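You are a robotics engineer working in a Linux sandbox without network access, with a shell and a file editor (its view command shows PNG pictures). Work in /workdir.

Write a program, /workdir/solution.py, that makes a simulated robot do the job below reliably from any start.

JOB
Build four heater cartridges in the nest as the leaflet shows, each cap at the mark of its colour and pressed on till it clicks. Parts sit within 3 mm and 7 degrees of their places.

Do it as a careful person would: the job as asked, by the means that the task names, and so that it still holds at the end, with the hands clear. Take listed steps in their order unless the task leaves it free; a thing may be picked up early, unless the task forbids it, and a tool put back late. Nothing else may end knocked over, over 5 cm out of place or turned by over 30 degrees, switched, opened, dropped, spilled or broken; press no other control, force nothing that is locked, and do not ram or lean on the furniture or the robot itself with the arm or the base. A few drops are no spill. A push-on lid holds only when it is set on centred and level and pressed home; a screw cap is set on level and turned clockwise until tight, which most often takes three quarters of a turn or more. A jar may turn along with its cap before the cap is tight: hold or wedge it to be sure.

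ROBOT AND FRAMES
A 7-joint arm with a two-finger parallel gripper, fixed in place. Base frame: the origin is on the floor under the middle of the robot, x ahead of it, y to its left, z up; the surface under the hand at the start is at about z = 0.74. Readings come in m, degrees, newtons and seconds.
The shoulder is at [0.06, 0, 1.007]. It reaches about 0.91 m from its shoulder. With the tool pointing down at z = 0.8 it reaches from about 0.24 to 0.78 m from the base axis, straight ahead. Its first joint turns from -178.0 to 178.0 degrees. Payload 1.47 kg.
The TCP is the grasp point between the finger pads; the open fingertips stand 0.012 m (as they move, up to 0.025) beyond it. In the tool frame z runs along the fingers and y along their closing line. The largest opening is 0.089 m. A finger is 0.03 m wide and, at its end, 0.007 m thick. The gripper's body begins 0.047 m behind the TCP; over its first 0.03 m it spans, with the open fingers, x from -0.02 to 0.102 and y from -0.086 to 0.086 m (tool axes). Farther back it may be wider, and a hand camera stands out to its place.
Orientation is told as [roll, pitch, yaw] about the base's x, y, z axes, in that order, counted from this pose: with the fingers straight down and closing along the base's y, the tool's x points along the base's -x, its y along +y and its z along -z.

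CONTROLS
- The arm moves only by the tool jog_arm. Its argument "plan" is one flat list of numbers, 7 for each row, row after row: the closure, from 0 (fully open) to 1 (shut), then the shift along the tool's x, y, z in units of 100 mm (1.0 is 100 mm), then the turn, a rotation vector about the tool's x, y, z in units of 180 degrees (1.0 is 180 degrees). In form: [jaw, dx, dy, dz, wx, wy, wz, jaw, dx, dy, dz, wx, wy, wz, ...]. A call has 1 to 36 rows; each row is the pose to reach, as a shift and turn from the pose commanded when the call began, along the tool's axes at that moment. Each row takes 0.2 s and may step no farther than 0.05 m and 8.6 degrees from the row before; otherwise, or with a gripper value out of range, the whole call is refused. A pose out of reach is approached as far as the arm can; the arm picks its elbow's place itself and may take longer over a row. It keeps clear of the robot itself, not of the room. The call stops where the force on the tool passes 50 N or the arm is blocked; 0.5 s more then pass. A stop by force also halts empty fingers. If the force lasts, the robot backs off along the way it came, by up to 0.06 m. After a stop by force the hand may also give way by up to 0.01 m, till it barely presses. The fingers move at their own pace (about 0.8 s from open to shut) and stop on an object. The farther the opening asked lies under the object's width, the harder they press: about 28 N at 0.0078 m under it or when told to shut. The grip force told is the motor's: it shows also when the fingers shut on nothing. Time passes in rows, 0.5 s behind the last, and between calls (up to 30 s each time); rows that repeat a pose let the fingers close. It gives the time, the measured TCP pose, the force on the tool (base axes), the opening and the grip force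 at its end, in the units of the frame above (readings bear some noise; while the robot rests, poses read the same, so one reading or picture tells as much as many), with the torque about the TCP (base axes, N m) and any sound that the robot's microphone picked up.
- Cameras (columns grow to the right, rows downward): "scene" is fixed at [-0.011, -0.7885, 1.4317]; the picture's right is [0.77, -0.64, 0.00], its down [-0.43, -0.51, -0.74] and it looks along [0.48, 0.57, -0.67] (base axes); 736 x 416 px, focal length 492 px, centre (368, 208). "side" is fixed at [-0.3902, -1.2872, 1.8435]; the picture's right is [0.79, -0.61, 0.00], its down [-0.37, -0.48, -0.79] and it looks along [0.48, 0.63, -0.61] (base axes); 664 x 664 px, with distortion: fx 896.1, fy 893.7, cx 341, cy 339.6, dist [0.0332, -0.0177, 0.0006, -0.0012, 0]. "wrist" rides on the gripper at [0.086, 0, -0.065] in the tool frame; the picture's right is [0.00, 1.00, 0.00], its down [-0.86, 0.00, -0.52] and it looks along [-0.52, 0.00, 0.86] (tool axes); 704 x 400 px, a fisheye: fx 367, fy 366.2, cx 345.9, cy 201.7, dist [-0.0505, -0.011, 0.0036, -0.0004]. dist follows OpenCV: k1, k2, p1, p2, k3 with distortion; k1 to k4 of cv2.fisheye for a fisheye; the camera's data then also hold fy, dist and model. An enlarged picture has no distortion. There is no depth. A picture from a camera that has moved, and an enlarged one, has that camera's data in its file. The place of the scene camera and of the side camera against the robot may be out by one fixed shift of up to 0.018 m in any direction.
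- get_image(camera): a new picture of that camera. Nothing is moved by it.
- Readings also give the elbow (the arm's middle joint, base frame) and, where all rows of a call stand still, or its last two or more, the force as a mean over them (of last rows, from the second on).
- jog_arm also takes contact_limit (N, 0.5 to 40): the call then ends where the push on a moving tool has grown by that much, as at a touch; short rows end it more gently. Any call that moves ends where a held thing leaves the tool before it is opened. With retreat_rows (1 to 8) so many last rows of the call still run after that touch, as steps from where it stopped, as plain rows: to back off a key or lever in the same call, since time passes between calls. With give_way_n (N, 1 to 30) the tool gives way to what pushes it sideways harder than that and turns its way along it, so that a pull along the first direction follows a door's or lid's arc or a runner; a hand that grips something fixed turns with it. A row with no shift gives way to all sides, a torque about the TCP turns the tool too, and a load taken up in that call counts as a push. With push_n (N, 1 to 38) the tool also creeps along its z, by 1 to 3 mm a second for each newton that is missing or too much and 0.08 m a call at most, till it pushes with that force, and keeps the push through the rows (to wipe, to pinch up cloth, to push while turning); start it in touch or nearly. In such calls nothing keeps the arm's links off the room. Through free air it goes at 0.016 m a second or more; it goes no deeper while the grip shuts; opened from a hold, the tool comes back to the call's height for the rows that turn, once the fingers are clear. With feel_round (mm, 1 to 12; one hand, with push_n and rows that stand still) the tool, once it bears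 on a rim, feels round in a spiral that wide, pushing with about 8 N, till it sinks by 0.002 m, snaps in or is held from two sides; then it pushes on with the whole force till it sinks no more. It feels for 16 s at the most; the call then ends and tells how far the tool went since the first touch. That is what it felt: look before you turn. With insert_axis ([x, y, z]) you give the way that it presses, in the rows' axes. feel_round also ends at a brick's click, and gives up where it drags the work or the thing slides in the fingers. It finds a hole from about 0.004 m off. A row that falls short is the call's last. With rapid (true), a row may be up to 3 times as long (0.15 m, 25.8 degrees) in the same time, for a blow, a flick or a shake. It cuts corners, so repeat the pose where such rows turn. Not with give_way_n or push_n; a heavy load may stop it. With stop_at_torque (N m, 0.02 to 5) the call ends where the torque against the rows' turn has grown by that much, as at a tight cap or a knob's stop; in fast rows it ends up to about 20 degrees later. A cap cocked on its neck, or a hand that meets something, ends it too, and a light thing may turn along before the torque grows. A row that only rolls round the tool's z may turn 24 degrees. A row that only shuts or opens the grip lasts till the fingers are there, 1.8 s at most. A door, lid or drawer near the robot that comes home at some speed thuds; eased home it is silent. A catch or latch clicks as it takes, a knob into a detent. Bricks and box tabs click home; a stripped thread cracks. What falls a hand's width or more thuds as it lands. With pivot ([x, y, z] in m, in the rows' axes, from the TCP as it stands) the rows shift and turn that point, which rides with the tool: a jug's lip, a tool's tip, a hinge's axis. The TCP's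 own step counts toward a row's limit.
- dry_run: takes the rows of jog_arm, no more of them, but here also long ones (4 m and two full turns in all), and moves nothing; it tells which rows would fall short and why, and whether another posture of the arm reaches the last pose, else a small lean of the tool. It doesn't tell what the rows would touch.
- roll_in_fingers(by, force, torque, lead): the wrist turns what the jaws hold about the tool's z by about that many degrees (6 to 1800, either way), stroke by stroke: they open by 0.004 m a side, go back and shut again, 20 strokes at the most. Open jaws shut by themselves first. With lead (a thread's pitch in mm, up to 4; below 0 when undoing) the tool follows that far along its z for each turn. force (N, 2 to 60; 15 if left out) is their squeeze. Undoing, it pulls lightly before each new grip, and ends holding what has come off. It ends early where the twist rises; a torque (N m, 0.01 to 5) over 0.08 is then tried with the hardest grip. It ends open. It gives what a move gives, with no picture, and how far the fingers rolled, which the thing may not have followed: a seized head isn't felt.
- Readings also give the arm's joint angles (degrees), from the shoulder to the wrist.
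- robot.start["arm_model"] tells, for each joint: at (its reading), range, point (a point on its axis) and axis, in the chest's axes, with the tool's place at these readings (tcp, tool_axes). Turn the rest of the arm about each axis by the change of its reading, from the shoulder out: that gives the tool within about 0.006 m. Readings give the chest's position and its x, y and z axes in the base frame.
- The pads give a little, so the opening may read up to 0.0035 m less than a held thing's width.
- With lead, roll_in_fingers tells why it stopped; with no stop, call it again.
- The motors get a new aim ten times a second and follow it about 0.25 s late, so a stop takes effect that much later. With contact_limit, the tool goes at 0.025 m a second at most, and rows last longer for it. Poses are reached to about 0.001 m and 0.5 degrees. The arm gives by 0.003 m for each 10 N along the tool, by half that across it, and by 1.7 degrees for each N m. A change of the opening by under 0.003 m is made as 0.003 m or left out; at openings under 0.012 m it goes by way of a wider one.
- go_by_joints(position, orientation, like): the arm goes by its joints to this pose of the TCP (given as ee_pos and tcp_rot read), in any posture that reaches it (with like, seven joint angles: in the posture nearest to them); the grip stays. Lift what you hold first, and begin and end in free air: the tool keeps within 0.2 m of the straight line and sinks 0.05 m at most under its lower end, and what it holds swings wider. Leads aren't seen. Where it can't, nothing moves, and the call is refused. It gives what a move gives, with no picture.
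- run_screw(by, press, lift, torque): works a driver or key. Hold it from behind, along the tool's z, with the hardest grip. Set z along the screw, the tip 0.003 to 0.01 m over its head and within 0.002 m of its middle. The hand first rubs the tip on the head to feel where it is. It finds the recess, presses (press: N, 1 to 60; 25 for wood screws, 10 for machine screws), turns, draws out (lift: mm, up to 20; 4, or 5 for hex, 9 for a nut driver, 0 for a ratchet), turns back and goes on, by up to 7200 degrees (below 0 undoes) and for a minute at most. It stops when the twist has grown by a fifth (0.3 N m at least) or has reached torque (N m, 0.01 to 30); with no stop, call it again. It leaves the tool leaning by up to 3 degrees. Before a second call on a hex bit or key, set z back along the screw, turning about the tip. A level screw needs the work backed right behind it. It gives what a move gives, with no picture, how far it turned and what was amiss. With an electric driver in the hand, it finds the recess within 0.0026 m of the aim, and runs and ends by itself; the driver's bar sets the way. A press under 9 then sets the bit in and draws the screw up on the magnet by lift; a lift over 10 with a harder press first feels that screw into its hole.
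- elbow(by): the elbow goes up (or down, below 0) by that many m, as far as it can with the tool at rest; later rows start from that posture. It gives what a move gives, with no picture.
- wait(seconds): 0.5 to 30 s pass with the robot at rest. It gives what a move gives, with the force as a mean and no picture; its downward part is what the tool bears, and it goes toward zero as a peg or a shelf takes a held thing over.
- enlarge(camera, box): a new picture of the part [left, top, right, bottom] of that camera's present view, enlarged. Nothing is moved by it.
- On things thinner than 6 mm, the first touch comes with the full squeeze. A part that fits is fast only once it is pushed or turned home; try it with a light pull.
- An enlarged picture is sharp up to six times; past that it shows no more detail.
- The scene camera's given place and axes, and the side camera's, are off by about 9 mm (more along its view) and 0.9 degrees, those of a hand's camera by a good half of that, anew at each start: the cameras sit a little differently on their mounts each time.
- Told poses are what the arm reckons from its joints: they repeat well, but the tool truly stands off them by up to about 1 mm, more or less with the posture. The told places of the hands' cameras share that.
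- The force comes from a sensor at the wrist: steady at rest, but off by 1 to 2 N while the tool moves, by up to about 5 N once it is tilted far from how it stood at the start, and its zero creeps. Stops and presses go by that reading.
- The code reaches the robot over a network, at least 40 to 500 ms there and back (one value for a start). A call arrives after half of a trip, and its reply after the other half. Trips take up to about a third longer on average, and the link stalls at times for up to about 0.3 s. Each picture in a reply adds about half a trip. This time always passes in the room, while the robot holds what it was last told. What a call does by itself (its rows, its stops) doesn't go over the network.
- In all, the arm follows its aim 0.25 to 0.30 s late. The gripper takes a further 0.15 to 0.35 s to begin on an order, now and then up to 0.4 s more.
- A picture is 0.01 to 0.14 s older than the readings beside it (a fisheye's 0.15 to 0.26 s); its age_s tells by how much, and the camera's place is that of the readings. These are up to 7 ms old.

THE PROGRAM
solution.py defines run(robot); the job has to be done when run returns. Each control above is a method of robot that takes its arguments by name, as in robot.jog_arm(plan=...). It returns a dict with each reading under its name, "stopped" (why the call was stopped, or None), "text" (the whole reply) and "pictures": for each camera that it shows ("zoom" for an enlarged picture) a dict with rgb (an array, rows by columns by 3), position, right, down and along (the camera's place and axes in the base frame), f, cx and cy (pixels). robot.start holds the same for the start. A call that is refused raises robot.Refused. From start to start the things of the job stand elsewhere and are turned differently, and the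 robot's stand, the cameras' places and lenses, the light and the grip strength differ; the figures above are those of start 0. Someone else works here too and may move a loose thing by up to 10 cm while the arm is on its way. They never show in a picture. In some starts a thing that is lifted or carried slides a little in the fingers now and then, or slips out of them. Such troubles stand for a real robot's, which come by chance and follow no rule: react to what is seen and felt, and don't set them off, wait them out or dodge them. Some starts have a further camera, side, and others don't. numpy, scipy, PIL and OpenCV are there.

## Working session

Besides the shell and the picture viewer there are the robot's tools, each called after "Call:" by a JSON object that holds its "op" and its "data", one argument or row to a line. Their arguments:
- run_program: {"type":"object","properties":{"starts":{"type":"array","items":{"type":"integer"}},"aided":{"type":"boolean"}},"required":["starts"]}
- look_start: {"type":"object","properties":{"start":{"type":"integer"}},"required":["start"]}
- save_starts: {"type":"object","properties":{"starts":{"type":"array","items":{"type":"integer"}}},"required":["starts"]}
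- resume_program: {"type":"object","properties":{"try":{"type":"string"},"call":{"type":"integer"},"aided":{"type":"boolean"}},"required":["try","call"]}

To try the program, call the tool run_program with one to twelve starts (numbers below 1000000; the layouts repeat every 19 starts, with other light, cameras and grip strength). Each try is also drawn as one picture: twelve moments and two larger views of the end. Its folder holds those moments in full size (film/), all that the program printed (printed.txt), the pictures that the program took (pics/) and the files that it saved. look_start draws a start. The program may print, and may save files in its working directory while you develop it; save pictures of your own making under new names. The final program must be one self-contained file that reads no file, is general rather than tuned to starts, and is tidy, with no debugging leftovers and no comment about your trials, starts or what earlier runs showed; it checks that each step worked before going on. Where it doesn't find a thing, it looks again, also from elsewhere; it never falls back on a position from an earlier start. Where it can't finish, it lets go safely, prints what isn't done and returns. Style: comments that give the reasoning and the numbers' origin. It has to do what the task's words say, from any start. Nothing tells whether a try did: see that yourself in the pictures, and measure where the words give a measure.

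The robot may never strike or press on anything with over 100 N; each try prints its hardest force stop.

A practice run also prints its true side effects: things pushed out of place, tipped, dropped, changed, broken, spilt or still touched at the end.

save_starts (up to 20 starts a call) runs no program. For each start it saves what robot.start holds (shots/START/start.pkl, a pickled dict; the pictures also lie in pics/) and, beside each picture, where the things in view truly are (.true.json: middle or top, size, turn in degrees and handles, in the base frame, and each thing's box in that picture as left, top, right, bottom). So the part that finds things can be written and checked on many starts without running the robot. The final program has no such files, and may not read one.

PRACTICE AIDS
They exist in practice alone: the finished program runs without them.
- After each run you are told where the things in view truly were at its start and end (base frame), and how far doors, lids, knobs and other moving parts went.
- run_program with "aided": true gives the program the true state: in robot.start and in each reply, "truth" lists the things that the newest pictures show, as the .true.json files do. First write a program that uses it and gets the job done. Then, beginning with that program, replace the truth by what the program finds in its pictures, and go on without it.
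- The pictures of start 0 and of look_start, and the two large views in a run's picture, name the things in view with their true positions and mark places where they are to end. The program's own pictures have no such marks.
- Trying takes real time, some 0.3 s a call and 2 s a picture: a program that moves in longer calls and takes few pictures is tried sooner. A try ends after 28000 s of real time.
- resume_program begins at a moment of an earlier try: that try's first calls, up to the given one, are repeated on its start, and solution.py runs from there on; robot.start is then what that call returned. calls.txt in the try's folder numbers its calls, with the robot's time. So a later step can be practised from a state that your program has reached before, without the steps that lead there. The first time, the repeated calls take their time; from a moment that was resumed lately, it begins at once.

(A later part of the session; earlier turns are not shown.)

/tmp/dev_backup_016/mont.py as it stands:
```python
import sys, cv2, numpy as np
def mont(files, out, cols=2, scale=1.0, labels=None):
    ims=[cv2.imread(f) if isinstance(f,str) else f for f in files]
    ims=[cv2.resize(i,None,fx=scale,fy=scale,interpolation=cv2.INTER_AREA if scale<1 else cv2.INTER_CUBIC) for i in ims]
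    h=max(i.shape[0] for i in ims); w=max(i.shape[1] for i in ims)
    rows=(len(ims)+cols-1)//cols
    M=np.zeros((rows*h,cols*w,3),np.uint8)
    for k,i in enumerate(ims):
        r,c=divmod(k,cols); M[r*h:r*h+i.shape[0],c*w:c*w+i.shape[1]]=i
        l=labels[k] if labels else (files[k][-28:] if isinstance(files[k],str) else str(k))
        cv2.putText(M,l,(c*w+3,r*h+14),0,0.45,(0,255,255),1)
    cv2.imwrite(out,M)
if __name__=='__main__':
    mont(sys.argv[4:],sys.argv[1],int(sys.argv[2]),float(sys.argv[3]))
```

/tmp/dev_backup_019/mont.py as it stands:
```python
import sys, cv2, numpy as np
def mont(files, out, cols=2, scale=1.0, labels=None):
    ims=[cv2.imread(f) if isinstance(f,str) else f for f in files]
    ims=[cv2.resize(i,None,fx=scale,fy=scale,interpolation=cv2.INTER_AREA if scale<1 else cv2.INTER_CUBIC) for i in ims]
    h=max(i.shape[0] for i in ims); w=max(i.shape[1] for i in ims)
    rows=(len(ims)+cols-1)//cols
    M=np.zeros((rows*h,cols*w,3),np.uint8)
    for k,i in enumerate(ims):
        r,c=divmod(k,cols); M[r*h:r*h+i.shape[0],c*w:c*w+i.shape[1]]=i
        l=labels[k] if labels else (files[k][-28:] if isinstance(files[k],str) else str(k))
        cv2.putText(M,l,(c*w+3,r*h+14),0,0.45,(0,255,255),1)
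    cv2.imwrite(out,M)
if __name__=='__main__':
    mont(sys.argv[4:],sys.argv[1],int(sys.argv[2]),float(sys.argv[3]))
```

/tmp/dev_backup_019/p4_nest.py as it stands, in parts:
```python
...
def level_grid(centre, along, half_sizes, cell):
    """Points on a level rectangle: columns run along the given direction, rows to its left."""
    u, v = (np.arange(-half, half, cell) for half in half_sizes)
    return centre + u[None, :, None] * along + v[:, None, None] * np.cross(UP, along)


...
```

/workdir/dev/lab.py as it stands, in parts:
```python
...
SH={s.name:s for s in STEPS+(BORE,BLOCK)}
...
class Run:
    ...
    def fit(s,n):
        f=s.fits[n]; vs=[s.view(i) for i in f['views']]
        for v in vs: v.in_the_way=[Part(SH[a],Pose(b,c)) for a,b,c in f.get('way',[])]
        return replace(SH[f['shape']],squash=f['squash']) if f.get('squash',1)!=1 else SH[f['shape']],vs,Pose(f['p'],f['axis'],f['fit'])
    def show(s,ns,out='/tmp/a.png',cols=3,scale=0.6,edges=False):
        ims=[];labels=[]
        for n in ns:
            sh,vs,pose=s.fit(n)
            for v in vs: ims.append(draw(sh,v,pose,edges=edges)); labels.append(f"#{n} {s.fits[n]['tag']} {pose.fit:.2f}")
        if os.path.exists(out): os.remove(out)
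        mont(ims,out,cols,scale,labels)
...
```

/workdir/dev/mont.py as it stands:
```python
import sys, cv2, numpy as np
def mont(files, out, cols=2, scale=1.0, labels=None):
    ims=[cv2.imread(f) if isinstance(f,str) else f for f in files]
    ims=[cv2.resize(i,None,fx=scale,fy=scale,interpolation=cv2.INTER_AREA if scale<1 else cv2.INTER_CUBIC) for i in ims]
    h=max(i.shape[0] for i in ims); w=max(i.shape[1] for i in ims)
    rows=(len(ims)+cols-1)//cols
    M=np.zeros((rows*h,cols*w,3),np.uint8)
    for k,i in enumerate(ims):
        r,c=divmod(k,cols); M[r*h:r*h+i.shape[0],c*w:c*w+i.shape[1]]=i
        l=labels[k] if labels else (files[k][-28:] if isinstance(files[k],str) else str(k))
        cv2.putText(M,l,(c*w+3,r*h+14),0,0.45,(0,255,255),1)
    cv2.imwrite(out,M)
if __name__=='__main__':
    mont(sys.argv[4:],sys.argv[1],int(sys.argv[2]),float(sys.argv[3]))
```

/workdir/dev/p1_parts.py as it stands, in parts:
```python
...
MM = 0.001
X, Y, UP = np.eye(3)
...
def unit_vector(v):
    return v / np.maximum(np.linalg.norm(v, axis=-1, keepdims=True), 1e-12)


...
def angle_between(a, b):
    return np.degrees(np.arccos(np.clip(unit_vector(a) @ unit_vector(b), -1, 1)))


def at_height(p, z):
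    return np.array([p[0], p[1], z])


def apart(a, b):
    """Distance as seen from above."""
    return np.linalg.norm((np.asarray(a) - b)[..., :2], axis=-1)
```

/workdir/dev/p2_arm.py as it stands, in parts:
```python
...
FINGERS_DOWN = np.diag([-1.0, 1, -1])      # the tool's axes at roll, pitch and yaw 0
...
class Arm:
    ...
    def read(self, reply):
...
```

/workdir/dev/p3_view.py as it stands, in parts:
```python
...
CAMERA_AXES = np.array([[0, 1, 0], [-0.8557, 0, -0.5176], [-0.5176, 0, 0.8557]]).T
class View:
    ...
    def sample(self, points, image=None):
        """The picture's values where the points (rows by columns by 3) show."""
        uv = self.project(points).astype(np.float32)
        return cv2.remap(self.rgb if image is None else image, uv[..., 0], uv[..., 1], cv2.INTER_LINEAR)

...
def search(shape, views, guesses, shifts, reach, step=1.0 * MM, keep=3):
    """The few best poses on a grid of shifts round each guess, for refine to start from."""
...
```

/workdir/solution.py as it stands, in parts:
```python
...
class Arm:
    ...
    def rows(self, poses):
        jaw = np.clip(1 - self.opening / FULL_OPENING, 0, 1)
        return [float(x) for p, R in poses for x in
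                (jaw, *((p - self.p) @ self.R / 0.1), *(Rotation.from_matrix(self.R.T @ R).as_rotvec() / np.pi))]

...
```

View /tmp/a.png

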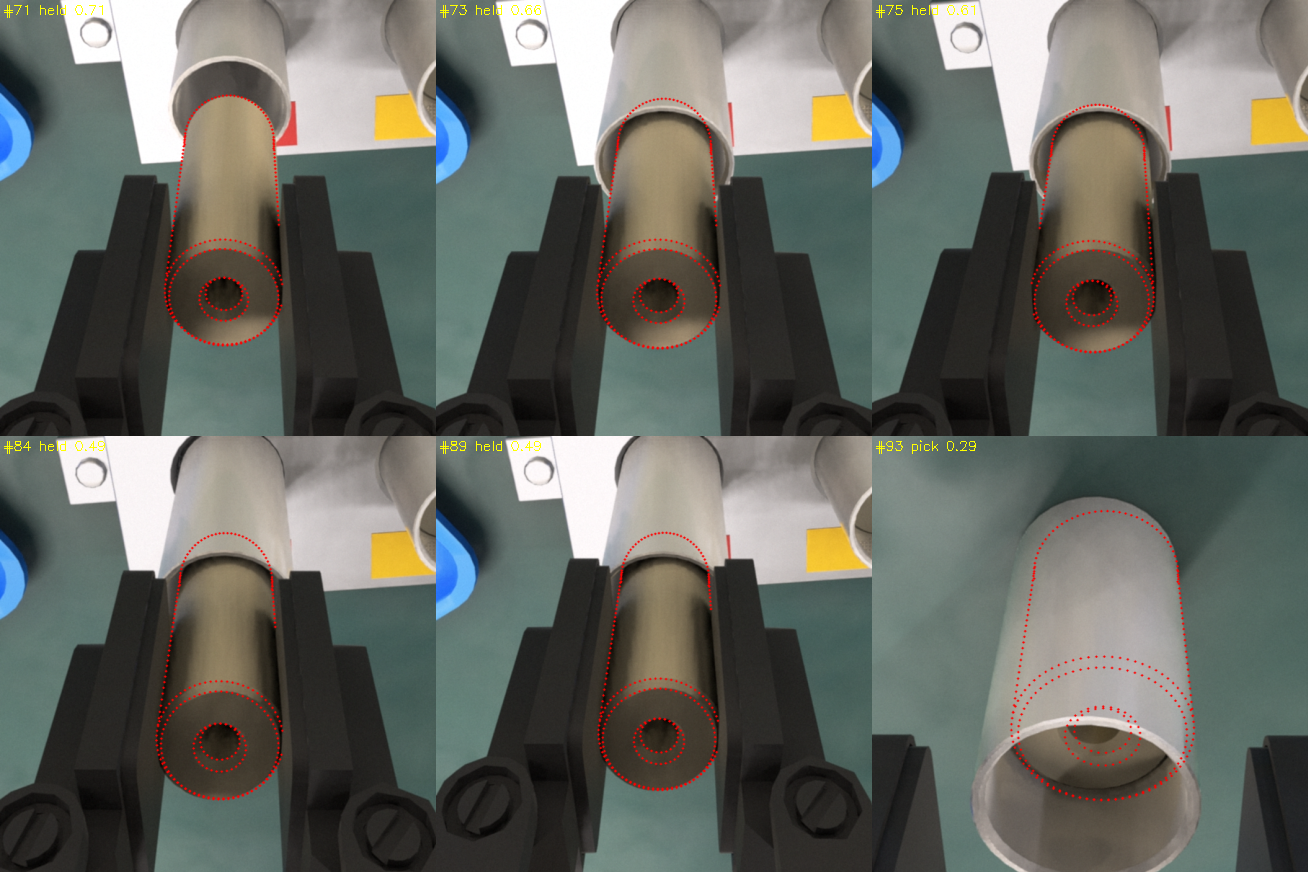

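View /tmp/b.png

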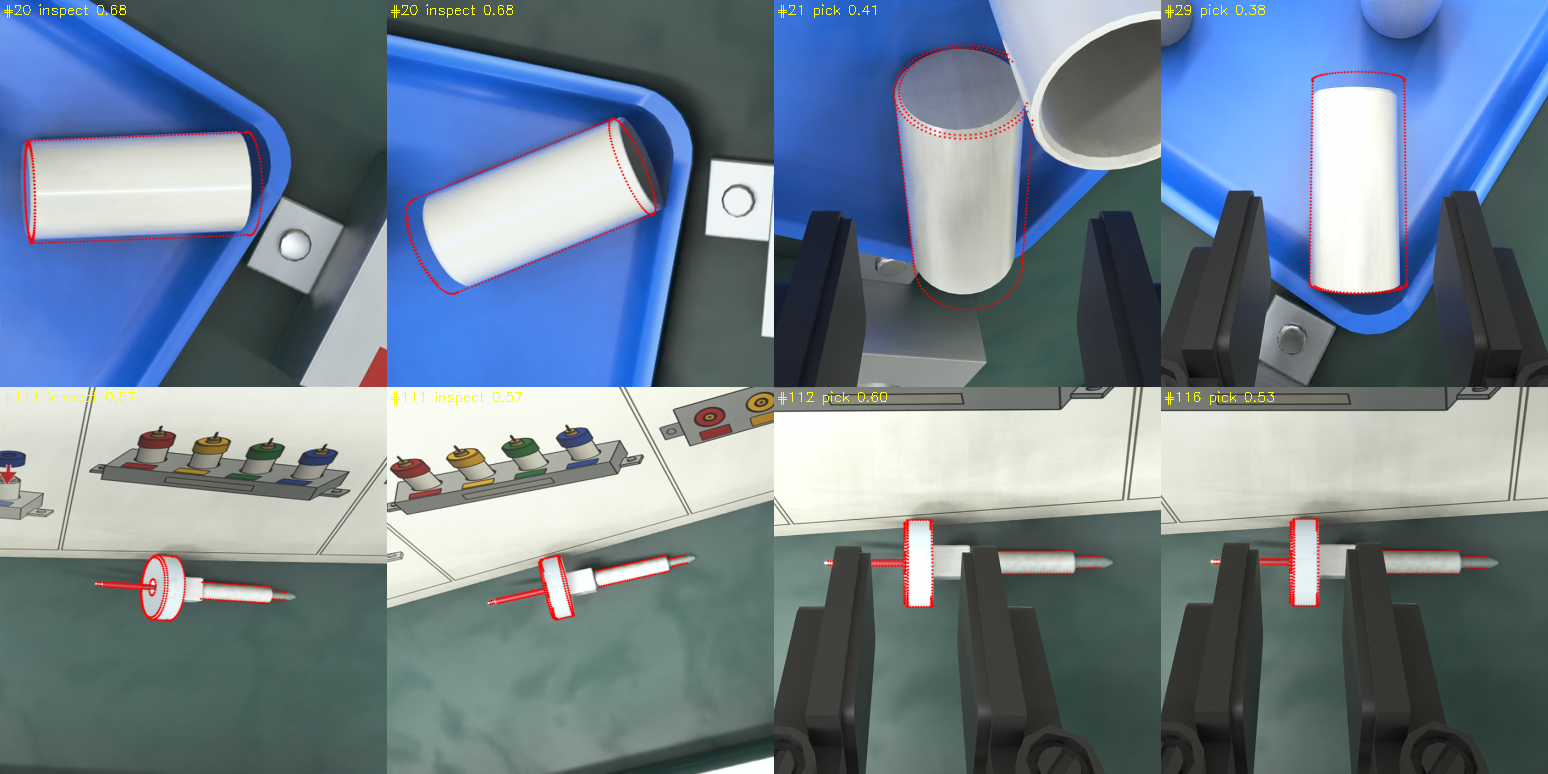

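```bash
cd /workdir && cat > /tmp/w4.py <<'E'
exec(open('dev/lab.py').read())
ims=[];labels=[]
for d in sorted(glob.glob('runs/0[23]*_start*')):
    run=os.path.basename(d)
    if not os.path.exists(d+'/log.txt') or not os.path.exists(d+'/shots.pkl'): continue
    L=open(d+'/log.txt').read().split('\n')
    import re
    want=[];lying=False
    for i,l in enumerate(L):
        m=re.search(r'#(\d+) t\d+ inspect wick fit \S+ p .* off-vertical (\S+)',l)
        if m and 30<float(m[2])<150: lying=True
        m=re.search(r'#(\d+) t\d+ held wick',l)
        if m and lying:
            low=[x for x in L[i:i+4] if 'lowered' in x]
            want.append((int(m[1]),low[0].split()[2] if low else '?')); lying=False
    if not want: continue
    r=Run(run)
    for n,short in want:
        sh,vs,pose=r.fit(n); v=vs[0]
        g=level_grid(pose.p,unit_vector(at_height(v.tool_R[:,1],0)),(15*MM,15*MM),0.15*MM)
        im=v.sample(g)[::-1,:,::-1].astype(float); im=np.clip(im*140/np.median(im[60:140,30:170]),0,255).astype(np.uint8)
        ims.append(np.ascontiguousarray(im)); labels.append(f'{run[:3]}_{run[9:]} #{n} s{short}')
    del r
print(labels)
os.remove('/tmp/a.png'); mont(ims,'/tmp/a.png',7,1.05,labels)
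E
python3 /tmp/w4.py
```

```text
['029_14 #72 s0.1', '029_14 #91 s0.1', '029_5 #47 s0.2', '029_61 #47 s-0.3', '029_61 #58 s-0.0', '029_7 #37 s-0.6', '030_14 #65 s-0.7', '030_14 #80 s0.3', '030_16 #51 s-0.4', '030_16 #71 s24.0', '030_4 #48 s0.1', '030_4 #64 s-0.0']
```

View /tmp/a.png

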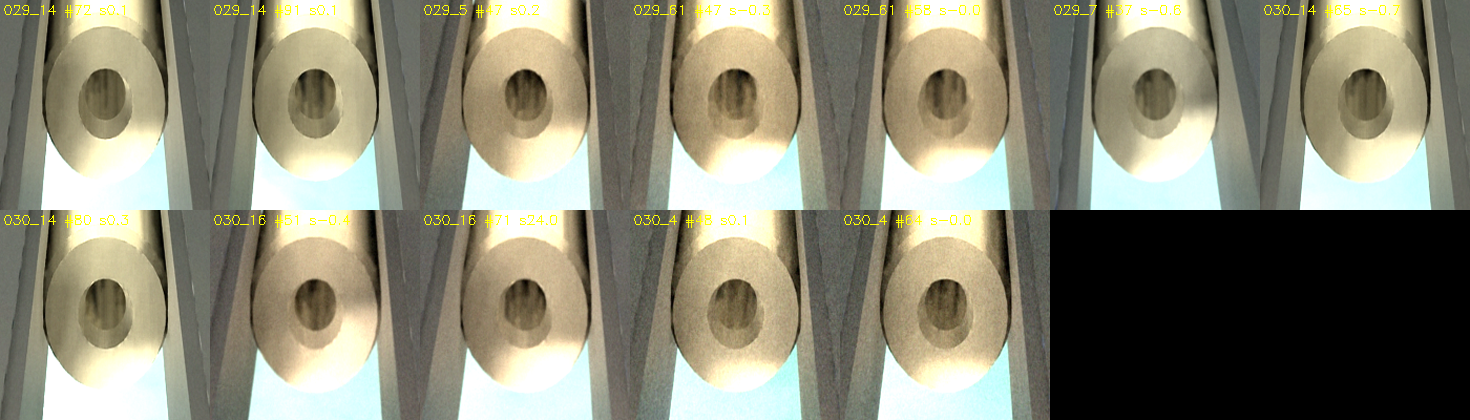

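```bash
cd /workdir && python3 - <<'E'
import glob,re,collections
S=collections.defaultdict(list)
for f in sorted(glob.glob('runs/0[123]*/log.txt')):
    if int(f[5:8])<15: continue
    L=open(f).read().split('\n'); sh=None; first=True; hl=tl=''
    for i,l in enumerate(L):
        m=re.search(r' pick (\w+) fit',l)
        if m: sh=m[1]; first=True
        if ' held ' in l: hl=l
        if ' target ' in l: tl=l
        m=re.search(r'lowered: short (\S+)',l)
        if m and first:
            S[sh].append(float(m[1])); first=False
            if sh!='shell' and float(m[1])>(5 if sh=='cap' else 3): print(f[5:-8],hl[2:130],'|',tl.split('fit')[1][:5],l[13:80])
for k,v in S.items(): print(k,len(v),sum(x>(5 if k=='cap' else 3) for x in v))
E
```

```text
015_start11 #88 t756 held contact fit 0.82 p [ 0.492 -0.042  0.857] off-vertical 0.1 hand [ 0.2  0.4 18.3]  |  0.84 short 21.0 aim-bore [-0.2 -0.1] err [ 0.2 -0.1] f [ 0.2 -0.2 -0.1] 
015_start15 #85 t753 held contact fit 0.85 p [0.4486 0.3186 0.8585] off-vertical 0.7 hand [ 0.5  0.1 17.7]  |  0.64 short 20.3 aim-bore [ 0.5 -0.5] err [0.5 0.6] f [-0.2 -0.3 -0.6] []
015_start8 #35 t448 held wick fit 0.75 p [ 0.4955 -0.1019  0.8647] off-vertical 0.2 hand [ 1.7 -0.   9.1]  |  0.82 short 18.6 aim-bore [-0.4 -0.8] err [ 0.4 -0. ] f [-0.4  0.4  0.6] 
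019_start12 #113 t1066 held contact fit 0.84 p [0.5739 0.1978 0.8577] off-vertical 1.3 hand [-0.  -0.2 18.7]  |  0.80 short 21.3 aim-bore [ 0.1 -0.5] err [-0.3  0.6] f [0.6 0.  0.1] []
019_start13 #160 t1566 held contact fit 0.81 p [ 0.4941 -0.15    0.8592] off-vertical 0.2 hand [-0.4  0.3 18. ]  |  0.69 short 21.1 aim-bore [-0.3  1.1] err [0.2 0.1] f [0.4 0.  0. ] []
020_start47 #47 t554 held wick fit 0.74 p [0.6109 0.2308 0.8656] off-vertical 1.7 hand [ 2.7 -0.1  7.7]  |  0.82 short 25.3 aim-bore [ 0.  -0.5] err [0.8 0.2] f [ 0.2 -0.2  0.6] Fa
020_start52 #106 t1048 held cap fit 0.83 p [0.5034 0.2658 0.8633] off-vertical 0.5 hand [ 0.3 -0.3 11.7]  |  0.80 short 6.8 aim-bore [-1.1 -0.5] err [1.1 0.2] f [-0.7  0.  -0.5] Tru
020_start54 #36 t346 held wick fit 0.86 p [0.4905 0.3491 0.8635] off-vertical 0.1 hand [-0.4 -0.  10.4]  |  0.81 short 25.2 aim-bore [ 0.  -0.3] err [0.6 0.8] f [0.3 0.3 0.1] False
029_start5 #146 t2045 held cap fit 0.86 p [ 0.491  -0.1686  0.8643] off-vertical 0.1 hand [ 0.5 -0.  12.2]  |  0.80 short 7.6 aim-bore [-1.1  1.1] err [ 1.4 -0.9] f [ 0.7 -0.3  0.7] F
029_start61 #180 t2774 held contact fit 0.79 p [0.4135 0.4936 0.8586] off-vertical 0.2 hand [-9.5  0.2 18.3]  |  0.74 short 20.7 aim-bore [0.2 0.5] err [ 0.3 -0.3] f [-1.9 -0.8  0.3] Fa
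029_start61 #571 t9526 held cap fit 0.69 p [0.4143 0.494  0.8642] off-vertical 0.0 hand [-0.4  0.2 11.9]  |  0.49 short 41.9 aim-bore [0. 0.] err [0.7 0.4] f [-5.  -2.5  6.1] False
030_start16 #71 t1011 held wick fit 0.71 p [0.4503 0.3878 0.8648] off-vertical 0.4 hand [-0.1  0.1 10.5]  |  0.79 short 24.0 aim-bore [-0.  -0.1] err [-0.4 -0.5] f [0.  0.4 0.3] Fal
shell 118 22
wick 115 4
unit 112 0
contact 102 5
cap 92 3
```

```bash
cd /workdir && grep -A9 -E "#35 t448" runs/015_start8/log.txt | cut -c1-140; grep -A9 "#47 t554" runs/020_start47/log.txt | cut -c1-140; grep -A9 "#36 t346" runs/020_start54/log.txt | cut -c1-140; python3 - <<'E'
import glob,re,numpy as np
# sideways error at the end of lowering, and the tilt of the held wick
for name in ('shell','wick','contact'):
  E=[]
  for f in sorted(glob.glob('runs/0[123]*/log.txt')):
    if int(f[5:8])<15: continue
    sh=None
    for l in open(f):
        m=re.search(r' held (\w+) fit.*off-vertical (\S+)',l)
        if m: sh=m[1]; tilt=float(m[2])
        m=re.search(r'lowered: short (\S+) aim-bore \[(.*?)\] err \[(.*?)\]',l)
        if m and sh==name: E.append([float(m[1]),tilt,*map(float,m[2].split()),*map(float,m[3].split())])
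  E=np.array(E); ok=E[:,0]<3
  print(name,'ok',ok.sum(),'tilt',E[ok,1].mean().round(2),'aim',E[ok,2:4].std(0).round(2),'err',E[ok,4:].mean(0).round(2),E[ok,4:].std(0).round(2),'| caught',(~ok).sum(),'tilt',E[~ok,1].mean().round(2),'err',E[~ok,4:].mean(0).round(2),E[~ok,4:].std(0).round(2))
E
```

```text
  #35 t448 held wick fit 0.75 p [ 0.4955 -0.1019  0.8647] off-vertical 0.2 hand [ 1.7 -0.   9.1] 
  #36 t448 target shell fit 0.82 p [ 0.4934 -0.1013  0.8077] off-vertical 0.0 
    lowered: short 18.6 aim-bore [-0.4 -0.8] err [ 0.4 -0. ] f [-0.4  0.4  0.6] []
  #37 t458 held wick fit 0.75 p [ 0.4944 -0.1003  0.8655] off-vertical 2.1 hand [ 1.8 -0.1  8.8] 
  #38 t458 target shell fit 0.83 p [ 0.4934 -0.1008  0.8077] off-vertical 0.0 
    lowered: short -0.4 aim-bore [-0.4 -0.2] err [-0.1 -0.1] f [-0.4  0.2  0.9] []
  #39 t464 held wick fit 0.85 p [ 0.4957 -0.1017  0.8272] off-vertical 1.3 hand [3.4 0.1 7.1] 
  #40 t472 seated wick fit 0.89 p [ 0.4932 -0.1009  0.792 ] off-vertical 0.0 off [-0.6 -0.3  0.2]
wick red: at [0.3674 0.2568 0.7874] [0. 0. 1.] fit 0.71 tilt -0 [ 0.  0. 10.] cost 0.0 
  #41 t480 pick wick fit 0.89 p [0.3674 0.2562 0.788 ] off-vertical 0.0 
  #47 t554 held wick fit 0.74 p [0.6109 0.2308 0.8656] off-vertical 1.7 hand [ 2.7 -0.1  7.7] 
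  #48 t554 target shell fit 0.82 p [0.6082 0.231  0.808 ] off-vertical 0.0 
    lowered: short 25.3 aim-bore [ 0.  -0.5] err [0.8 0.2] f [ 0.2 -0.2  0.6] False
  #49 t560 held wick fit 0.73 p [0.6115 0.2323 0.8625] off-vertical 11.7 hand [ 3.9 -0.2 11. ] 
  #50 t565 held wick fit 0.71 p [0.6086 0.2308 0.8654] off-vertical 1.2 hand [ 4.8 -0.1 10.1] 
  #51 t565 target shell fit 0.74 p [0.6082 0.2311 0.808 ] off-vertical 0.0 
    lowered: short 0.0 aim-bore [ 0.  -0.3] err [-0.2 -0.4] f [ 0.  -0.3  0.6] False
  #52 t570 held wick fit 0.83 p [0.6091 0.2313 0.8278] off-vertical 0.2 hand [ 5.4 -0.1  9.5] 
  #53 t575 seated wick fit 0.85 p [0.6076 0.2316 0.7924] off-vertical 0.0 off [-0.5  0.1  0.3]
wick green: at [0.3305 0.3622 0.788 ] [0. 0. 1.] fit 0.64 tilt -0 [ 0.  0. 10.] cost 0.0 
  #36 t346 held wick fit 0.86 p [0.4905 0.3491 0.8635] off-vertical 0.1 hand [-0.4 -0.  10.4] 
  #37 t346 target shell fit 0.81 p [0.491  0.3487 0.8077] off-vertical 0.0 
    lowered: short 25.2 aim-bore [ 0.  -0.3] err [0.6 0.8] f [0.3 0.3 0.1] False
  #38 t353 held wick fit 0.77 p [0.4913 0.3501 0.8664] off-vertical 0.1 hand [ 0.6 -0.   7.3] 
  #39 t353 target shell fit 0.34 p [0.4905 0.3488 0.8077] off-vertical 0.0 
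    lowered: short 23.0 aim-bore [0. 0.] err [0.4 0.3] f [ 0.2  0.4 -0.2] False
  #40 t360 held wick fit 0.71 p [0.4916 0.3491 0.8671] off-vertical 0.1 hand [ 0.6 -0.   4.1] 
  #41 t364 held wick fit 0.72 p [0.4904 0.3487 0.8639] off-vertical 1.7 hand [ 0.2 -0.   4.4] 
  #42 t364 target shell fit 0.32 p [0.4905 0.3488 0.8077] off-vertical 0.0 
    lowered: short 20.1 aim-bore [-0.5 -0.4] err [0.1 0.3] f [0.4 0.6 0.3] False
shell ok 118 tilt 0.36 aim [0.26 0.25] err [0.24 0.02] [0.31 0.31] | caught 31 tilt 0.6 err [0.43 0.19] [0.35 0.41]
wick ok 114 tilt 0.32 aim [0.33 0.38] err [-0.09 -0.06] [0.32 0.32] | caught 13 tilt 0.75 err [0.41 0.22] [0.35 0.29]
contact ok 102 tilt 0.31 aim [0.4  0.44] err [0.34 0.09] [0.41 0.4 ] | caught 5 tilt 0.5 err [0.18 0.18] [0.26 0.37]
```

```bash
cd /workdir && grep -A50 "#42 t364" runs/020_start54/log.txt | grep -v "open?" | cut -c1-130 | head -48; tail -1 runs/020_start54/log.txt; python3 - <<'E'
exec(open('dev/lab.py').read())
r=Run('020_start54'); r.show([36,38,40,43],cols=4,scale=0.55)
E
```

```text
  #42 t364 target shell fit 0.32 p [0.4905 0.3488 0.8077] off-vertical 0.0 
    lowered: short 20.1 aim-bore [-0.5 -0.4] err [0.1 0.3] f [0.4 0.6 0.3] False
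  #43 t372 held wick fit 0.51 p [0.4888 0.3469 0.8681] off-vertical 0.4 hand [-2.1 -0.  -2.9] 
  #44 t377 held wick fit 0.70 p [0.4856 0.3431 0.8813] off-vertical 26.0 hand [-10.2   0.9 -19.8] 
  #45 t382 held wick fit 0.72 p [0.4879 0.3428 0.8539] off-vertical 18.8 hand [-10.8   0.1  -7.7] 
  #46 t387 held wick fit 0.73 p [0.4907 0.3492 0.8642] off-vertical 0.1 hand [-10.9   0.1  -7.7] 
  #47 t387 target shell fit 0.82 p [0.4907 0.349  0.8077] off-vertical 0.0 
    lowered: short -0.3 aim-bore [0.3 0.5] err [0.  0.3] f [ 0.2 -0.1  0.7] False
  #48 t392 held wick fit 0.66 p [0.4916 0.3506 0.846 ] off-vertical 0.4 hand [-10.    0.1  -8.2] 
  #49 t399 seated wick fit 0.83 p [0.4922 0.3486 0.7927] off-vertical 0.0 off [ 1.2 -0.4  1. ]
wick red: at [0.184  0.5216 0.7877] [0. 0. 1.] fit 0.71 tilt -0 [ 0.  0. 10.] cost 0.0 
  #50 t406 pick wick fit 0.87 p [0.1845 0.5217 0.7883] off-vertical 0.0 
    grip 19.5 5.4 f [0.42 0.03 1.79]
  #51 t419 held wick fit 0.84 p [0.4497 0.391  0.8644] off-vertical 0.4 hand [0.4 0.  9.8] 
  #52 t419 target shell fit 0.85 p [0.4493 0.3899 0.8077] off-vertical 0.0 
    lowered: short 0.1 aim-bore [-0.6 -0.1] err [-0.1 -0.1] f [0.3 0.3 0.4] False
  #53 t424 held wick fit 0.83 p [0.4495 0.39   0.8247] off-vertical 0.4 hand [ 0.7 -0.   9.6] 
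  #54 t430 seated wick fit 0.87 p [0.4491 0.3899 0.7921] off-vertical 0.0 off [-0.8 -0.   0.4]
unit blue: at [0.665  0.3119 0.7529] [-0.35  0.91  0.21] fit 0.55 tilt 80 [ 0.  0. 16.] cost 1.1 
  #55 t438 pick unit fit 0.83 p [0.6653 0.3121 0.7529] off-vertical 77.6 
    grip 25.0 27.8 f [0.38 0.67 0.31]
  #56 t452 held unit fit 0.77 p [0.5725 0.2673 0.8776] off-vertical 0.2 hand [ 0.1  0.1 15.9] 
  #57 t452 target shell fit 0.78 p [0.5742 0.2672 0.8077] off-vertical 0.0 
    lowered: short -0.7 aim-bore [1.  0.1] err [0.2 0.1] f [-0.2  3.8 -1.4] False
  #58 t458 held unit fit 0.80 p [0.5739 0.2673 0.8248] off-vertical 0.4 hand [-0.1  0.  16. ] 
  #59 t469 seated unit fit 0.98 p [0.5734 0.2666 0.8065] off-vertical 0.0 off [ 0.3 -0.5  0.2]
unit green: at [0.8105 0.273  0.7526] [-0.98 -0.06  0.21] fit 0.73 tilt -30 [-8.  0. 21.] cost 5.4 
  #60 t477 pick unit fit 0.69 p [0.8107 0.2734 0.7526] off-vertical 78.0 
    grip 24.6 27.1 f [-0.01  1.58 -0.73]
    go_by_joints no: it found no way there; nothing moved [0.531 0.325 1.023] [ -0. -30. -90.] [ 44.  42.  -0.  48. -22. 110. -49.
  #61 t495 held unit fit 0.54 p [0.5322 0.3069 0.8767] off-vertical 0.4 hand [-8.8  0.  21.9] 
  #62 t495 target shell fit 0.72 p [0.5314 0.3074 0.8077] off-vertical 0.0 
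    lowered: short 0.1 aim-bore [-0.7 -0.6] err [-0.  -0.1] f [-0.1 -1.3  1.8] False
  #63 t501 held unit fit 0.65 p [0.5317 0.3071 0.8239] off-vertical 0.2 hand [-8.2 -0.1 21.4] 
  #64 t509 seated unit fit 0.97 p [0.5318 0.3074 0.8064] off-vertical 0.0 off [-0.3 -0.7  0.1]
unit yellow: at [0.5497 0.3783 0.7529] [-0.37  0.91  0.21] fit 0.51 tilt 60 [ 0.  0. 18.] cost 2.8 
  #65 t516 pick unit fit 0.77 p [0.547  0.3777 0.7529] off-vertical 77.6 
    grip 25.0 27.5 f [ 0.06 -0.32  1.07]
    go_by_joints no: it found no way there; nothing moved [0.479 0.338 0.979] [  -0.   60. -140.] [ 37.   0.   0. 151.  -4. -31.  
  #66 t533 held unit fit 0.82 p [0.4919 0.3497 0.8768] off-vertical 0.1 hand [-0.8 -0.1 19. ] 
  #67 t533 target shell fit 0.91 p [0.4923 0.3486 0.8077] off-vertical 0.0 
    lowered: short 0.0 aim-bore [ 1.3 -0.4] err [-0.5  0.2] f [-1.   3.7 -2. ] False
  #68 t539 held unit fit 0.81 p [0.4926 0.3485 0.8245] off-vertical 0.1 hand [-0.8 -0.1 19. ] 
  #69 t547 seated unit fit 0.97 p [0.4914 0.3491 0.8066] off-vertical 0.0 off [0.4 0.1 0.4]
unit red: at [0.5217 0.1728 0.7527] [0.83 0.52 0.21] fit 0.68 tilt 80 [ 0.  0. 16.] cost 1.4 
  #70 t554 pick unit fit 0.86 p [0.5217 0.1728 0.7527] off-vertical 77.9 
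    grip 25.0 27.1 f [0.38 0.86 0.13]
  #71 t570 held unit fit 0.76 p [0.4497 0.3908 0.877 ] off-vertical 0.2 hand [-0.5  0.  15.8] 
All four cartridges are built.
```

View /tmp/a.png

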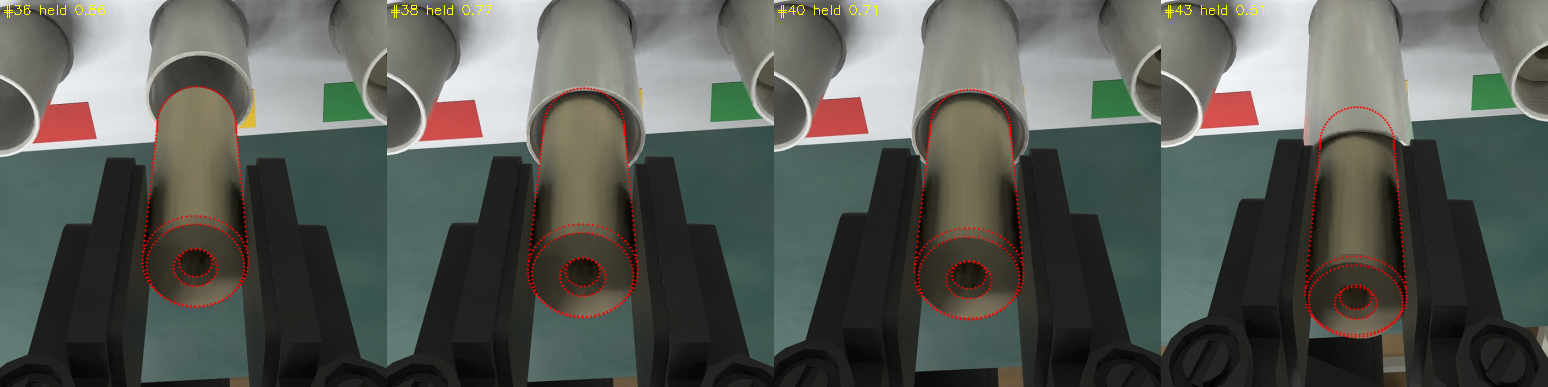

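```bash
cd /workdir && cat > /tmp/w5.py <<'E'
exec(open('dev/lab.py').read())
r=Run('030_start16')
i=r.fits[71]['views'][0]
print([ (k) for k,d,g in r.S[i-2:i+3]])
t=r.S[i-1][1]
print(type(t), len(t)); 
for x in (t['things'] if isinstance(t,dict) else t): print(x)
E
python3 /tmp/w5.py | cut -c1-330
```

```text
['fit', 'truth', 'zoom', 'fit', 'fit']
<class 'list'> 16
{'name': 'large shell', 'centre': [0.45, 0.389, 0.777], 'size': [0.029, 0.029, 0.062], 'yaw': -56.0, 'tilt': 0, 'foot_top_z': [0.746, 0.808]}
{'name': 'large wick', 'centre': [0.533, 0.306, 0.77], 'size': [0.024, 0.024, 0.044], 'yaw': -48.0, 'tilt': 0, 'foot_top_z': [0.748, 0.792]}
{'name': 'large unit', 'centre': [0.564, 0.366, 0.75], 'size': [0.025, 0.025, 0.085], 'yaw': -152.0, 'tilt': 78, 'foot_top_z': [0.724, 0.775]}
{'name': 'brass contact', 'centre': [0.595, 0.063, 0.75], 'size': [0.02, 0.02, 0.012], 'yaw': -41.0, 'tilt': 0, 'foot_top_z': [0.744, 0.756]}
{'name': 'large shell', 'centre': [0.491, 0.348, 0.777], 'size': [0.029, 0.029, 0.062], 'yaw': -82.0, 'tilt': 0, 'foot_top_z': [0.746, 0.808]}
{'name': 'large wick', 'centre': [0.45, 0.389, 0.843], 'size': [0.024, 0.024, 0.044], 'yaw': 123.0, 'tilt': 1, 'foot_top_z': [0.82, 0.865]}
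{'name': 'large unit', 'centre': [0.51, 0.165, 0.75], 'size': [0.025, 0.025, 0.085], 'yaw': 122.0, 'tilt': 78, 'foot_top_z': [0.729, 0.771]}
{'name': 'brass contact', 'centre': [0.631, 0.023, 0.75], 'size': [0.02, 0.02, 0.012], 'yaw': -41.0, 'tilt': 0, 'foot_top_z': [0.744, 0.756]}
{'name': 'large shell', 'centre': [0.573, 0.266, 0.777], 'size': [0.029, 0.029, 0.062], 'yaw': -57.0, 'tilt': 0, 'foot_top_z': [0.746, 0.808]}
{'name': 'large wick', 'centre': [0.49, 0.348, 0.77], 'size': [0.024, 0.024, 0.044], 'yaw': -32.0, 'tilt': 0, 'foot_top_z': [0.748, 0.792]}
{'name': 'large unit', 'centre': [0.824, 0.273, 0.75], 'size': [0.025, 0.025, 0.085], 'yaw': -86.0, 'tilt': 78, 'foot_top_z': [0.729, 0.771]}
{'name': 'brass contact', 'centre': [0.675, -0.009, 0.75], 'size': [0.02, 0.02, 0.012], 'yaw': -41.0, 'tilt': 0, 'foot_top_z': [0.744, 0.756]}
{'name': 'large shell', 'centre': [0.532, 0.307, 0.777], 'size': [0.029, 0.029, 0.062], 'yaw': -47.0, 'tilt': 0, 'foot_top_z': [0.746, 0.808]}
{'name': 'large wick', 'centre': [0.574, 0.266, 0.77], 'size': [0.024, 0.024, 0.044], 'yaw': -48.0, 'tilt': 0, 'foot_top_z': [0.748, 0.792]}
{'name': 'large unit', 'centre': [0.703, 0.296, 0.75], 'size': [0.025, 0.025, 0.085], 'yaw': -17.0, 'tilt': 78, 'foot_top_z': [0.727, 0.773]}
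{'name': 'brass contact', 'centre': [0.717, -0.043, 0.75], 'size': [0.02, 0.02, 0.012], 'yaw': -41.0, 'tilt': 0, 'foot_top_z': [0.744, 0.756]}
```

```bash
cd /workdir && cat > /tmp/w5.py <<'E'
exec(open('dev/lab.py').read())
import re,collections
OUT=collections.defaultdict(list)
for d in sorted(glob.glob('runs/0[23]*_start*')):
    if not os.path.exists(d+'/shots.pkl') or not os.path.exists(d+'/reads.txt'): continue
    r=Run(os.path.basename(d))
    if not any(k=='truth' for k,_,_ in r.S): continue
    RD=np.loadtxt(d+'/reads.txt'); L=open(d+'/log.txt').read()
    for n,f in r.fits.items():
        g=r.fits.get(n+1)
        if f['tag']!='held' or not g or g['tag']!='target' or f['shape'] not in('wick','shell','contact','unit') or g['fit']<0.6: continue
        i=f['views'][0]
        if r.S[i-1][0]!='truth': continue
        T=r.S[i-1][1]; sh=SH[f['shape']]
        mid=f['p']-sh.to_middle*f['axis']
        c=[t for t in T if f['shape'] in t['name'] and np.linalg.norm(t['centre']-mid)<0.006]
        if not c: continue
        pic=dict(r.S[i][1]); R=np.array([pic['right'],pic['down'],pic['along']]).T@CAMERA_AXES.T
        fx=unit_vector(at_height(np.cross(R[:,1],UP),0)); fx*=np.sign(fx@at_height(pic['position']-f['p'],0)); fy=np.cross(UP,fx)
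        e=mid-c[0]['centre']
        if g['shape']=='bore': et=np.zeros(3)*np.nan
        else:
            s=[t for t in T if g['shape'] in t['name'] and apart(np.array(t['centre']),g['p'])<0.004]
            et=g['p']-s[0]['centre'] if s else np.zeros(3)*np.nan
        m=re.search(r'#%d t\d+ target.*\n\s+lowered: short (\S+)'%(n+1),L)
        OUT[f['shape']].append([e@fx/MM,e@fy/MM,e[2]/MM,et@fx/MM,et@fy/MM,c[0]['tilt'],angle_between(f['axis'],UP),float(m[1]) if m else np.nan])
    del r
for k,v in OUT.items():
    v=np.array(v); print(k,len(v),'held err (to camera, side, z)',v[:,:3].mean(0).round(2),v[:,:3].std(0).round(2),'target err',np.nanmean(v[:,3:5],0).round(2),np.nanstd(v[:,3:5],0).round(2),'rel',np.nanmean(v[:,:2]-v[:,3:5],0).round(2),np.nanstd(v[:,:2]-v[:,3:5],0).round(2),'tilt true/meas',v[:,5:7].mean(0).round(2))
    print(v[v[:,7]>3].round(1))
E
python3 /tmp/w5.py 2>&1 | grep -v Warn | cut -c1-230
```

```text
Traceback (most recent call last):
  File "/tmp/w5.py", line 6, in <module>
    r=Run(os.path.basename(d))
  File "<string>", line 14, in __init__
IndexError: list index out of range
```

```bash
cd /workdir && sed -i "s|for d in sorted(glob.glob('runs/0\[23\]\*_start\*')):|for d in sorted(glob.glob('runs/029_*')+glob.glob('runs/030_*')+glob.glob('runs/02[12]_*')+glob.glob('runs/019_*')):|" /tmp/w5.py; python3 /tmp/w5.py 2>&1 | grep -v -E "Warn|nan(mean|std|var)" | cut -c1-230
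```

```text
shell 64 held err (to camera, side, z) [-1.29  0.17 -0.67] [0.82 0.98 0.72] target err [nan nan] [nan nan] rel [nan nan] [nan nan] tilt true/meas [0.61 0.53]
[[-1.1 -0.5 -1.   nan  nan  0.   0.1 20.8]
 [ 0.8  0.4 -0.2  nan  nan  0.   0.1 21. ]
 [-0.4 -0.  -1.1  nan  nan  0.   0.5 21.5]
 [-0.  -0.3 -0.6  nan  nan  1.   1.  20.8]
 [ 0.6 -0.7 -0.9  nan  nan  1.   0.3 21.5]
 [-0.4  0.4 -0.5  nan  nan  0.   0.  21.9]
 [-1.7  1.3 -0.7  nan  nan  0.   0.3 21.4]
 [-2.3  0.6 -0.8  nan  nan  3.   2.5 20.7]
 [-1.6  0.9 -0.7  nan  nan  2.   2.2 20. ]
 [-2.2  1.2 -0.3  nan  nan  1.   0.2 20.7]
 [-2.2  1.5 -0.6  nan  nan  4.   3.6 20.5]
 [-1.3  1.4 -0.6  nan  nan  0.   0.2 21.4]
 [-1.8  0.7 -1.2  nan  nan  0.   0.1 21.3]
 [-2.2  0.9 -0.9  nan  nan  1.   0.3 21.4]
 [-1.3  1.  -1.3  nan  nan  0.   0.  20.5]
 [-1.8  2.  -0.6  nan  nan  1.   1.  20.9]
 [-1.3 -1.2 -0.7  nan  nan  0.   0.1 20.6]
 [-1.4 -0.6 -1.1  nan  nan  0.   0.2 21. ]]
wick 44 held err (to camera, side, z) [ 0.19 -0.01  0.32] [0.97 0.92 0.86] target err [-0.63 -0.03] [0.78 0.93] rel [0.82 0.03] [0.93 0.38] tilt true/meas [28.73  0.37]
[[-0.4 -1.1 -0.7 -0.8 -0.9  1.   0.4 24. ]]
unit 36 held err (to camera, side, z) [-0.21  0.15 -0.84] [1.68 0.97 0.46] target err [0.29 0.1 ] [1.04 1.02] rel [-0.5   0.05] [1.13 0.45] tilt true/meas [0.5  0.28]
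[]
contact 38 held err (to camera, side, z) [-0.48 -0.1  -0.35] [0.7  0.88 0.65] target err [-0.74 -0.21] [0.87 0.94] rel [0.27 0.1 ] [0.55 0.39] tilt true/meas [0.18 0.36]
[[ 1.   0.5 -0.9  0.5  0.2  1.   1.3 21.3]
 [-0.3  1.  -0.4 -0.5  1.4  1.   0.2 21.1]
 [-0.6  0.2 -0.  -1.2 -0.6  0.   0.2 20.7]]
```

```bash
cd /workdir && cat > /tmp/w6.py <<'E'
exec(open('dev/lab.py').read())
import re,collections
OUT=collections.defaultdict(list)
for d in sorted(glob.glob('runs/029_*')+glob.glob('runs/030_*')+glob.glob('runs/02[12]_*')+glob.glob('runs/019_*')):
    if not os.path.exists(d+'/reads.txt'): continue
    r=Run(os.path.basename(d))
    TT=[t for k,t,_ in r.S if k=='truth']
    if not TT: continue
    RD=np.loadtxt(d+'/reads.txt'); L=open(d+'/log.txt').read()
    seated=np.array([t['centre'] for T in TT for t in T if 'shell' in t['name'] and abs(t['centre'][2]-0.777)<0.0005 and t['tilt']==0] or np.zeros((0,3)))
    for n,f in r.fits.items():
        g=r.fits.get(n+1)
        if f['tag']!='held' or not g or g['tag']!='target' or f['shape'] not in('wick','shell','contact','unit') or g['fit']<0.6: continue
        i=f['views'][0]
        if r.S[i-1][0]!='truth': continue
        T=r.S[i-1][1]; sh=SH[f['shape']]
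        mid=f['p']-sh.to_middle*f['axis']
        c=[t for t in T if f['shape'] in t['name'] and np.linalg.norm(t['centre']-mid)<0.006]
        s=seated[apart(seated,g['p'])<0.004]
        m=re.search(r'#%d t(\d+) target.*\n\s+lowered: short (\S+)'%(n+1),L)
        if not c or not len(s) or not m: continue
        pic=dict(r.S[i][1]); R=np.array([pic['right'],pic['down'],pic['along']]).T@CAMERA_AXES.T
        fx=unit_vector(at_height(np.cross(R[:,1],UP),0)); fx*=np.sign(fx@at_height(pic['position']-f['p'],0)); fy=np.cross(UP,fx)
        t=float(m[1]); k=np.flatnonzero(np.abs(RD[:,0]-t)<=1.01)
        k=[j for j in k if RD[j,3]-RD[j+1,3]>0.002 and RD[j+1,3]-RD[j+2,3]>0.004]
        if not k: continue
        j=k[0]
        def at(j):
            Rj=Rotation.from_euler('xyz',RD[j,4:7],degrees=True).as_matrix()@FINGERS_DOWN; return RD[j,1:4],Rj
        p0,R0=at(j); loc=(np.array(c[0]['centre'])-p0)@R0
        row=[]
        for jj in (j+1,j+2):
            p,Rj=at(jj); o=p+Rj@loc-s.mean(0); row+=[o@fx/MM,o@fy/MM]
        OUT[f['shape']].append(row+[float(m[2]),np.hypot(*g['p'][:2])])
    del r
pickle.dump(dict(OUT),open('/tmp/entry.pkl','wb'))
for k,v in OUT.items():
    v=np.array(v); ok=v[:,4]<3; print(k,len(v),'true offset before lowering (to camera, side)',v[:,:2].mean(0).round(2),v[:,:2].std(0).round(2),'after, ok',v[ok,2:4].mean(0).round(2),v[ok,2:4].std(0).round(2), '| caught: before',v[~ok,:2].mean(0).round(2) if (~ok).any() else '', 'after',v[~ok,2:4].mean(0).round(2) if (~ok).any() else '',(~ok).sum())
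E
python3 /tmp/w6.py 2>&1 | cut -c1-260
```

```text
shell 64 true offset before lowering (to camera, side) [ 0.14 -0.03] [0.71 0.62] after, ok [ 0.27 -0.07] [0.46 0.52] | caught: before [0.5  0.02] after [1.04 0.09] 18
wick 44 true offset before lowering (to camera, side) [-0.33 -0.06] [0.65 0.9 ] after, ok [-0.41 -0.12] [0.61 0.51] | caught: before [-0.71  0.93] after [-1.4   0.81] 1
unit 36 true offset before lowering (to camera, side) [0.17 0.04] [0.83 0.58] after, ok [ 0.05 -0.13] [0.79 0.61] | caught: before  after  0
contact 38 true offset before lowering (to camera, side) [-0.4   0.08] [0.65 0.63] after, ok [0.01 0.13] [0.61 0.71] | caught: before [-0.3   0.34] after [-0.31  0.13] 3
```

```bash
cd /workdir; head -3 runs/030_start16/calls.txt | cut -c1-200; awk '{print}' runs/030_start16/calls.txt | grep -n -E " 10(0[89]|1[0-9])\.[0-9]" | cut -c1-170; awk '$1>1008 && $1<1020' runs/030_start16/reads.txt | cut -d' ' -f1-7,15-
```

```text
1 1.1 s wait
2 1.3 s get_image
3 4.2 s go_by_joints
632:632 1008.5 s go_by_joints
633:633 1009.6 s jog_arm
634:634 1010.7 s wait
635:635 1010.9 s enlarge
636:636 1012.6 s jog_arm
637:637 1014.0 s jog_arm
638:638 1015.2 s jog_arm
639:639 1016.7 s jog_arm
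640:640 1017.9 s wait
641:641 1018.0 s enlarge
642:642 1019.7 s jog_arm
1010 0.4501 0.389 0.8754 0 0.7 -139.6 0.2 0.1 0.3 0.0192 5.1
1011 0.4501 0.3888 0.8753 0 0.7 -139.6 0.3 0.2 0.2 0.0192 5.3
1013 0.4492 0.3891 0.8691 -0.2 0.3 -139.6 -0.1 0 0.5 0.0192 5.8
1014 0.4488 0.3886 0.8585 -0.2 0.2 -139.6 0 0.4 0.3 0.0205 6.5
1015 0.4506 0.3896 0.8701 0.2 0.3 -139.6 -0.1 -0.1 0.2 0.02 6.7
1017 0.45 0.3884 0.8747 -0.3 0.7 -140.1 0.2 -0.2 0.1 0.02 6.7
1018 0.45 0.3883 0.8747 -0.3 0.7 -140.1 0.1 -0.1 0 0.02 6.9
```

```bash
cd /workdir && cat > dev/jam_head.py <<'E'
import numpy as np
from scipy.spatial.transform import Rotation
class H:
    def __init__(s,robot,jaw):
        s.r=robot; s.jaw=jaw; s.read(robot.wait(seconds=0.5)); s.p0=s.p.copy(); s.f0=s.f.copy()
    def read(s,x):
        s.x=x; s.p=np.array(x['ee_pos']); s.f=np.array(x.get('mean force',x['force'])); s.R=Rotation.from_euler('xyz',x['tcp_rot'],degrees=True).as_matrix()@np.diag([-1.,1,-1])
    def go(s,*rows,**k):
        # rows in mm along tool axes, optional roll in degrees
        s.read(s.r.jog_arm(plan=[float(v) for r in rows+(rows[-1],)*2 for v in (s.jaw,r[0]/100,r[1]/100,r[2]/100,0,0,(r[3] if len(r)>3 else 0)/180)],**k))
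    def say(s,tag):
        print(tag,'d',((s.p-s.p0)@s.R*1e3).round(1).tolist(),'f',((s.f-s.f0)@s.R).round(1).tolist(),'gap',round(s.x['finger_gap']*1e3,1),s.x['grasp_force'],(s.x['stopped'] or '')[:40])
    def truth(s):
        t=s.r.get_image(camera='wrist')['truth']
        print('  truth',[(x['name'][6:],x['centre'],x['tilt']) for x in t if np.hypot(*(np.array(x['centre'])-s.p0)[:2])<0.03])
E
cat dev/jam_head.py - > solution.py <<'E'
def run(robot):
    h=H(robot,1-17.4/89); h.say('start'); h.truth()
    h.jaw=1-34/89; h.go((0,0,0)); h.go((0,0,0)); h.say('open'); h.truth()
    h.go((0,0,-25)); h.jaw=1-8/89; h.go((0,0,0)); h.go((0,0,0)); h.truth()
    h.go((0,0,16),contact_limit=1.5); h.say('touch')
    for i in range(8):
        h.go((0,0,2)); h.say('push')
    h.truth()
E
```

```text
(no output)
```

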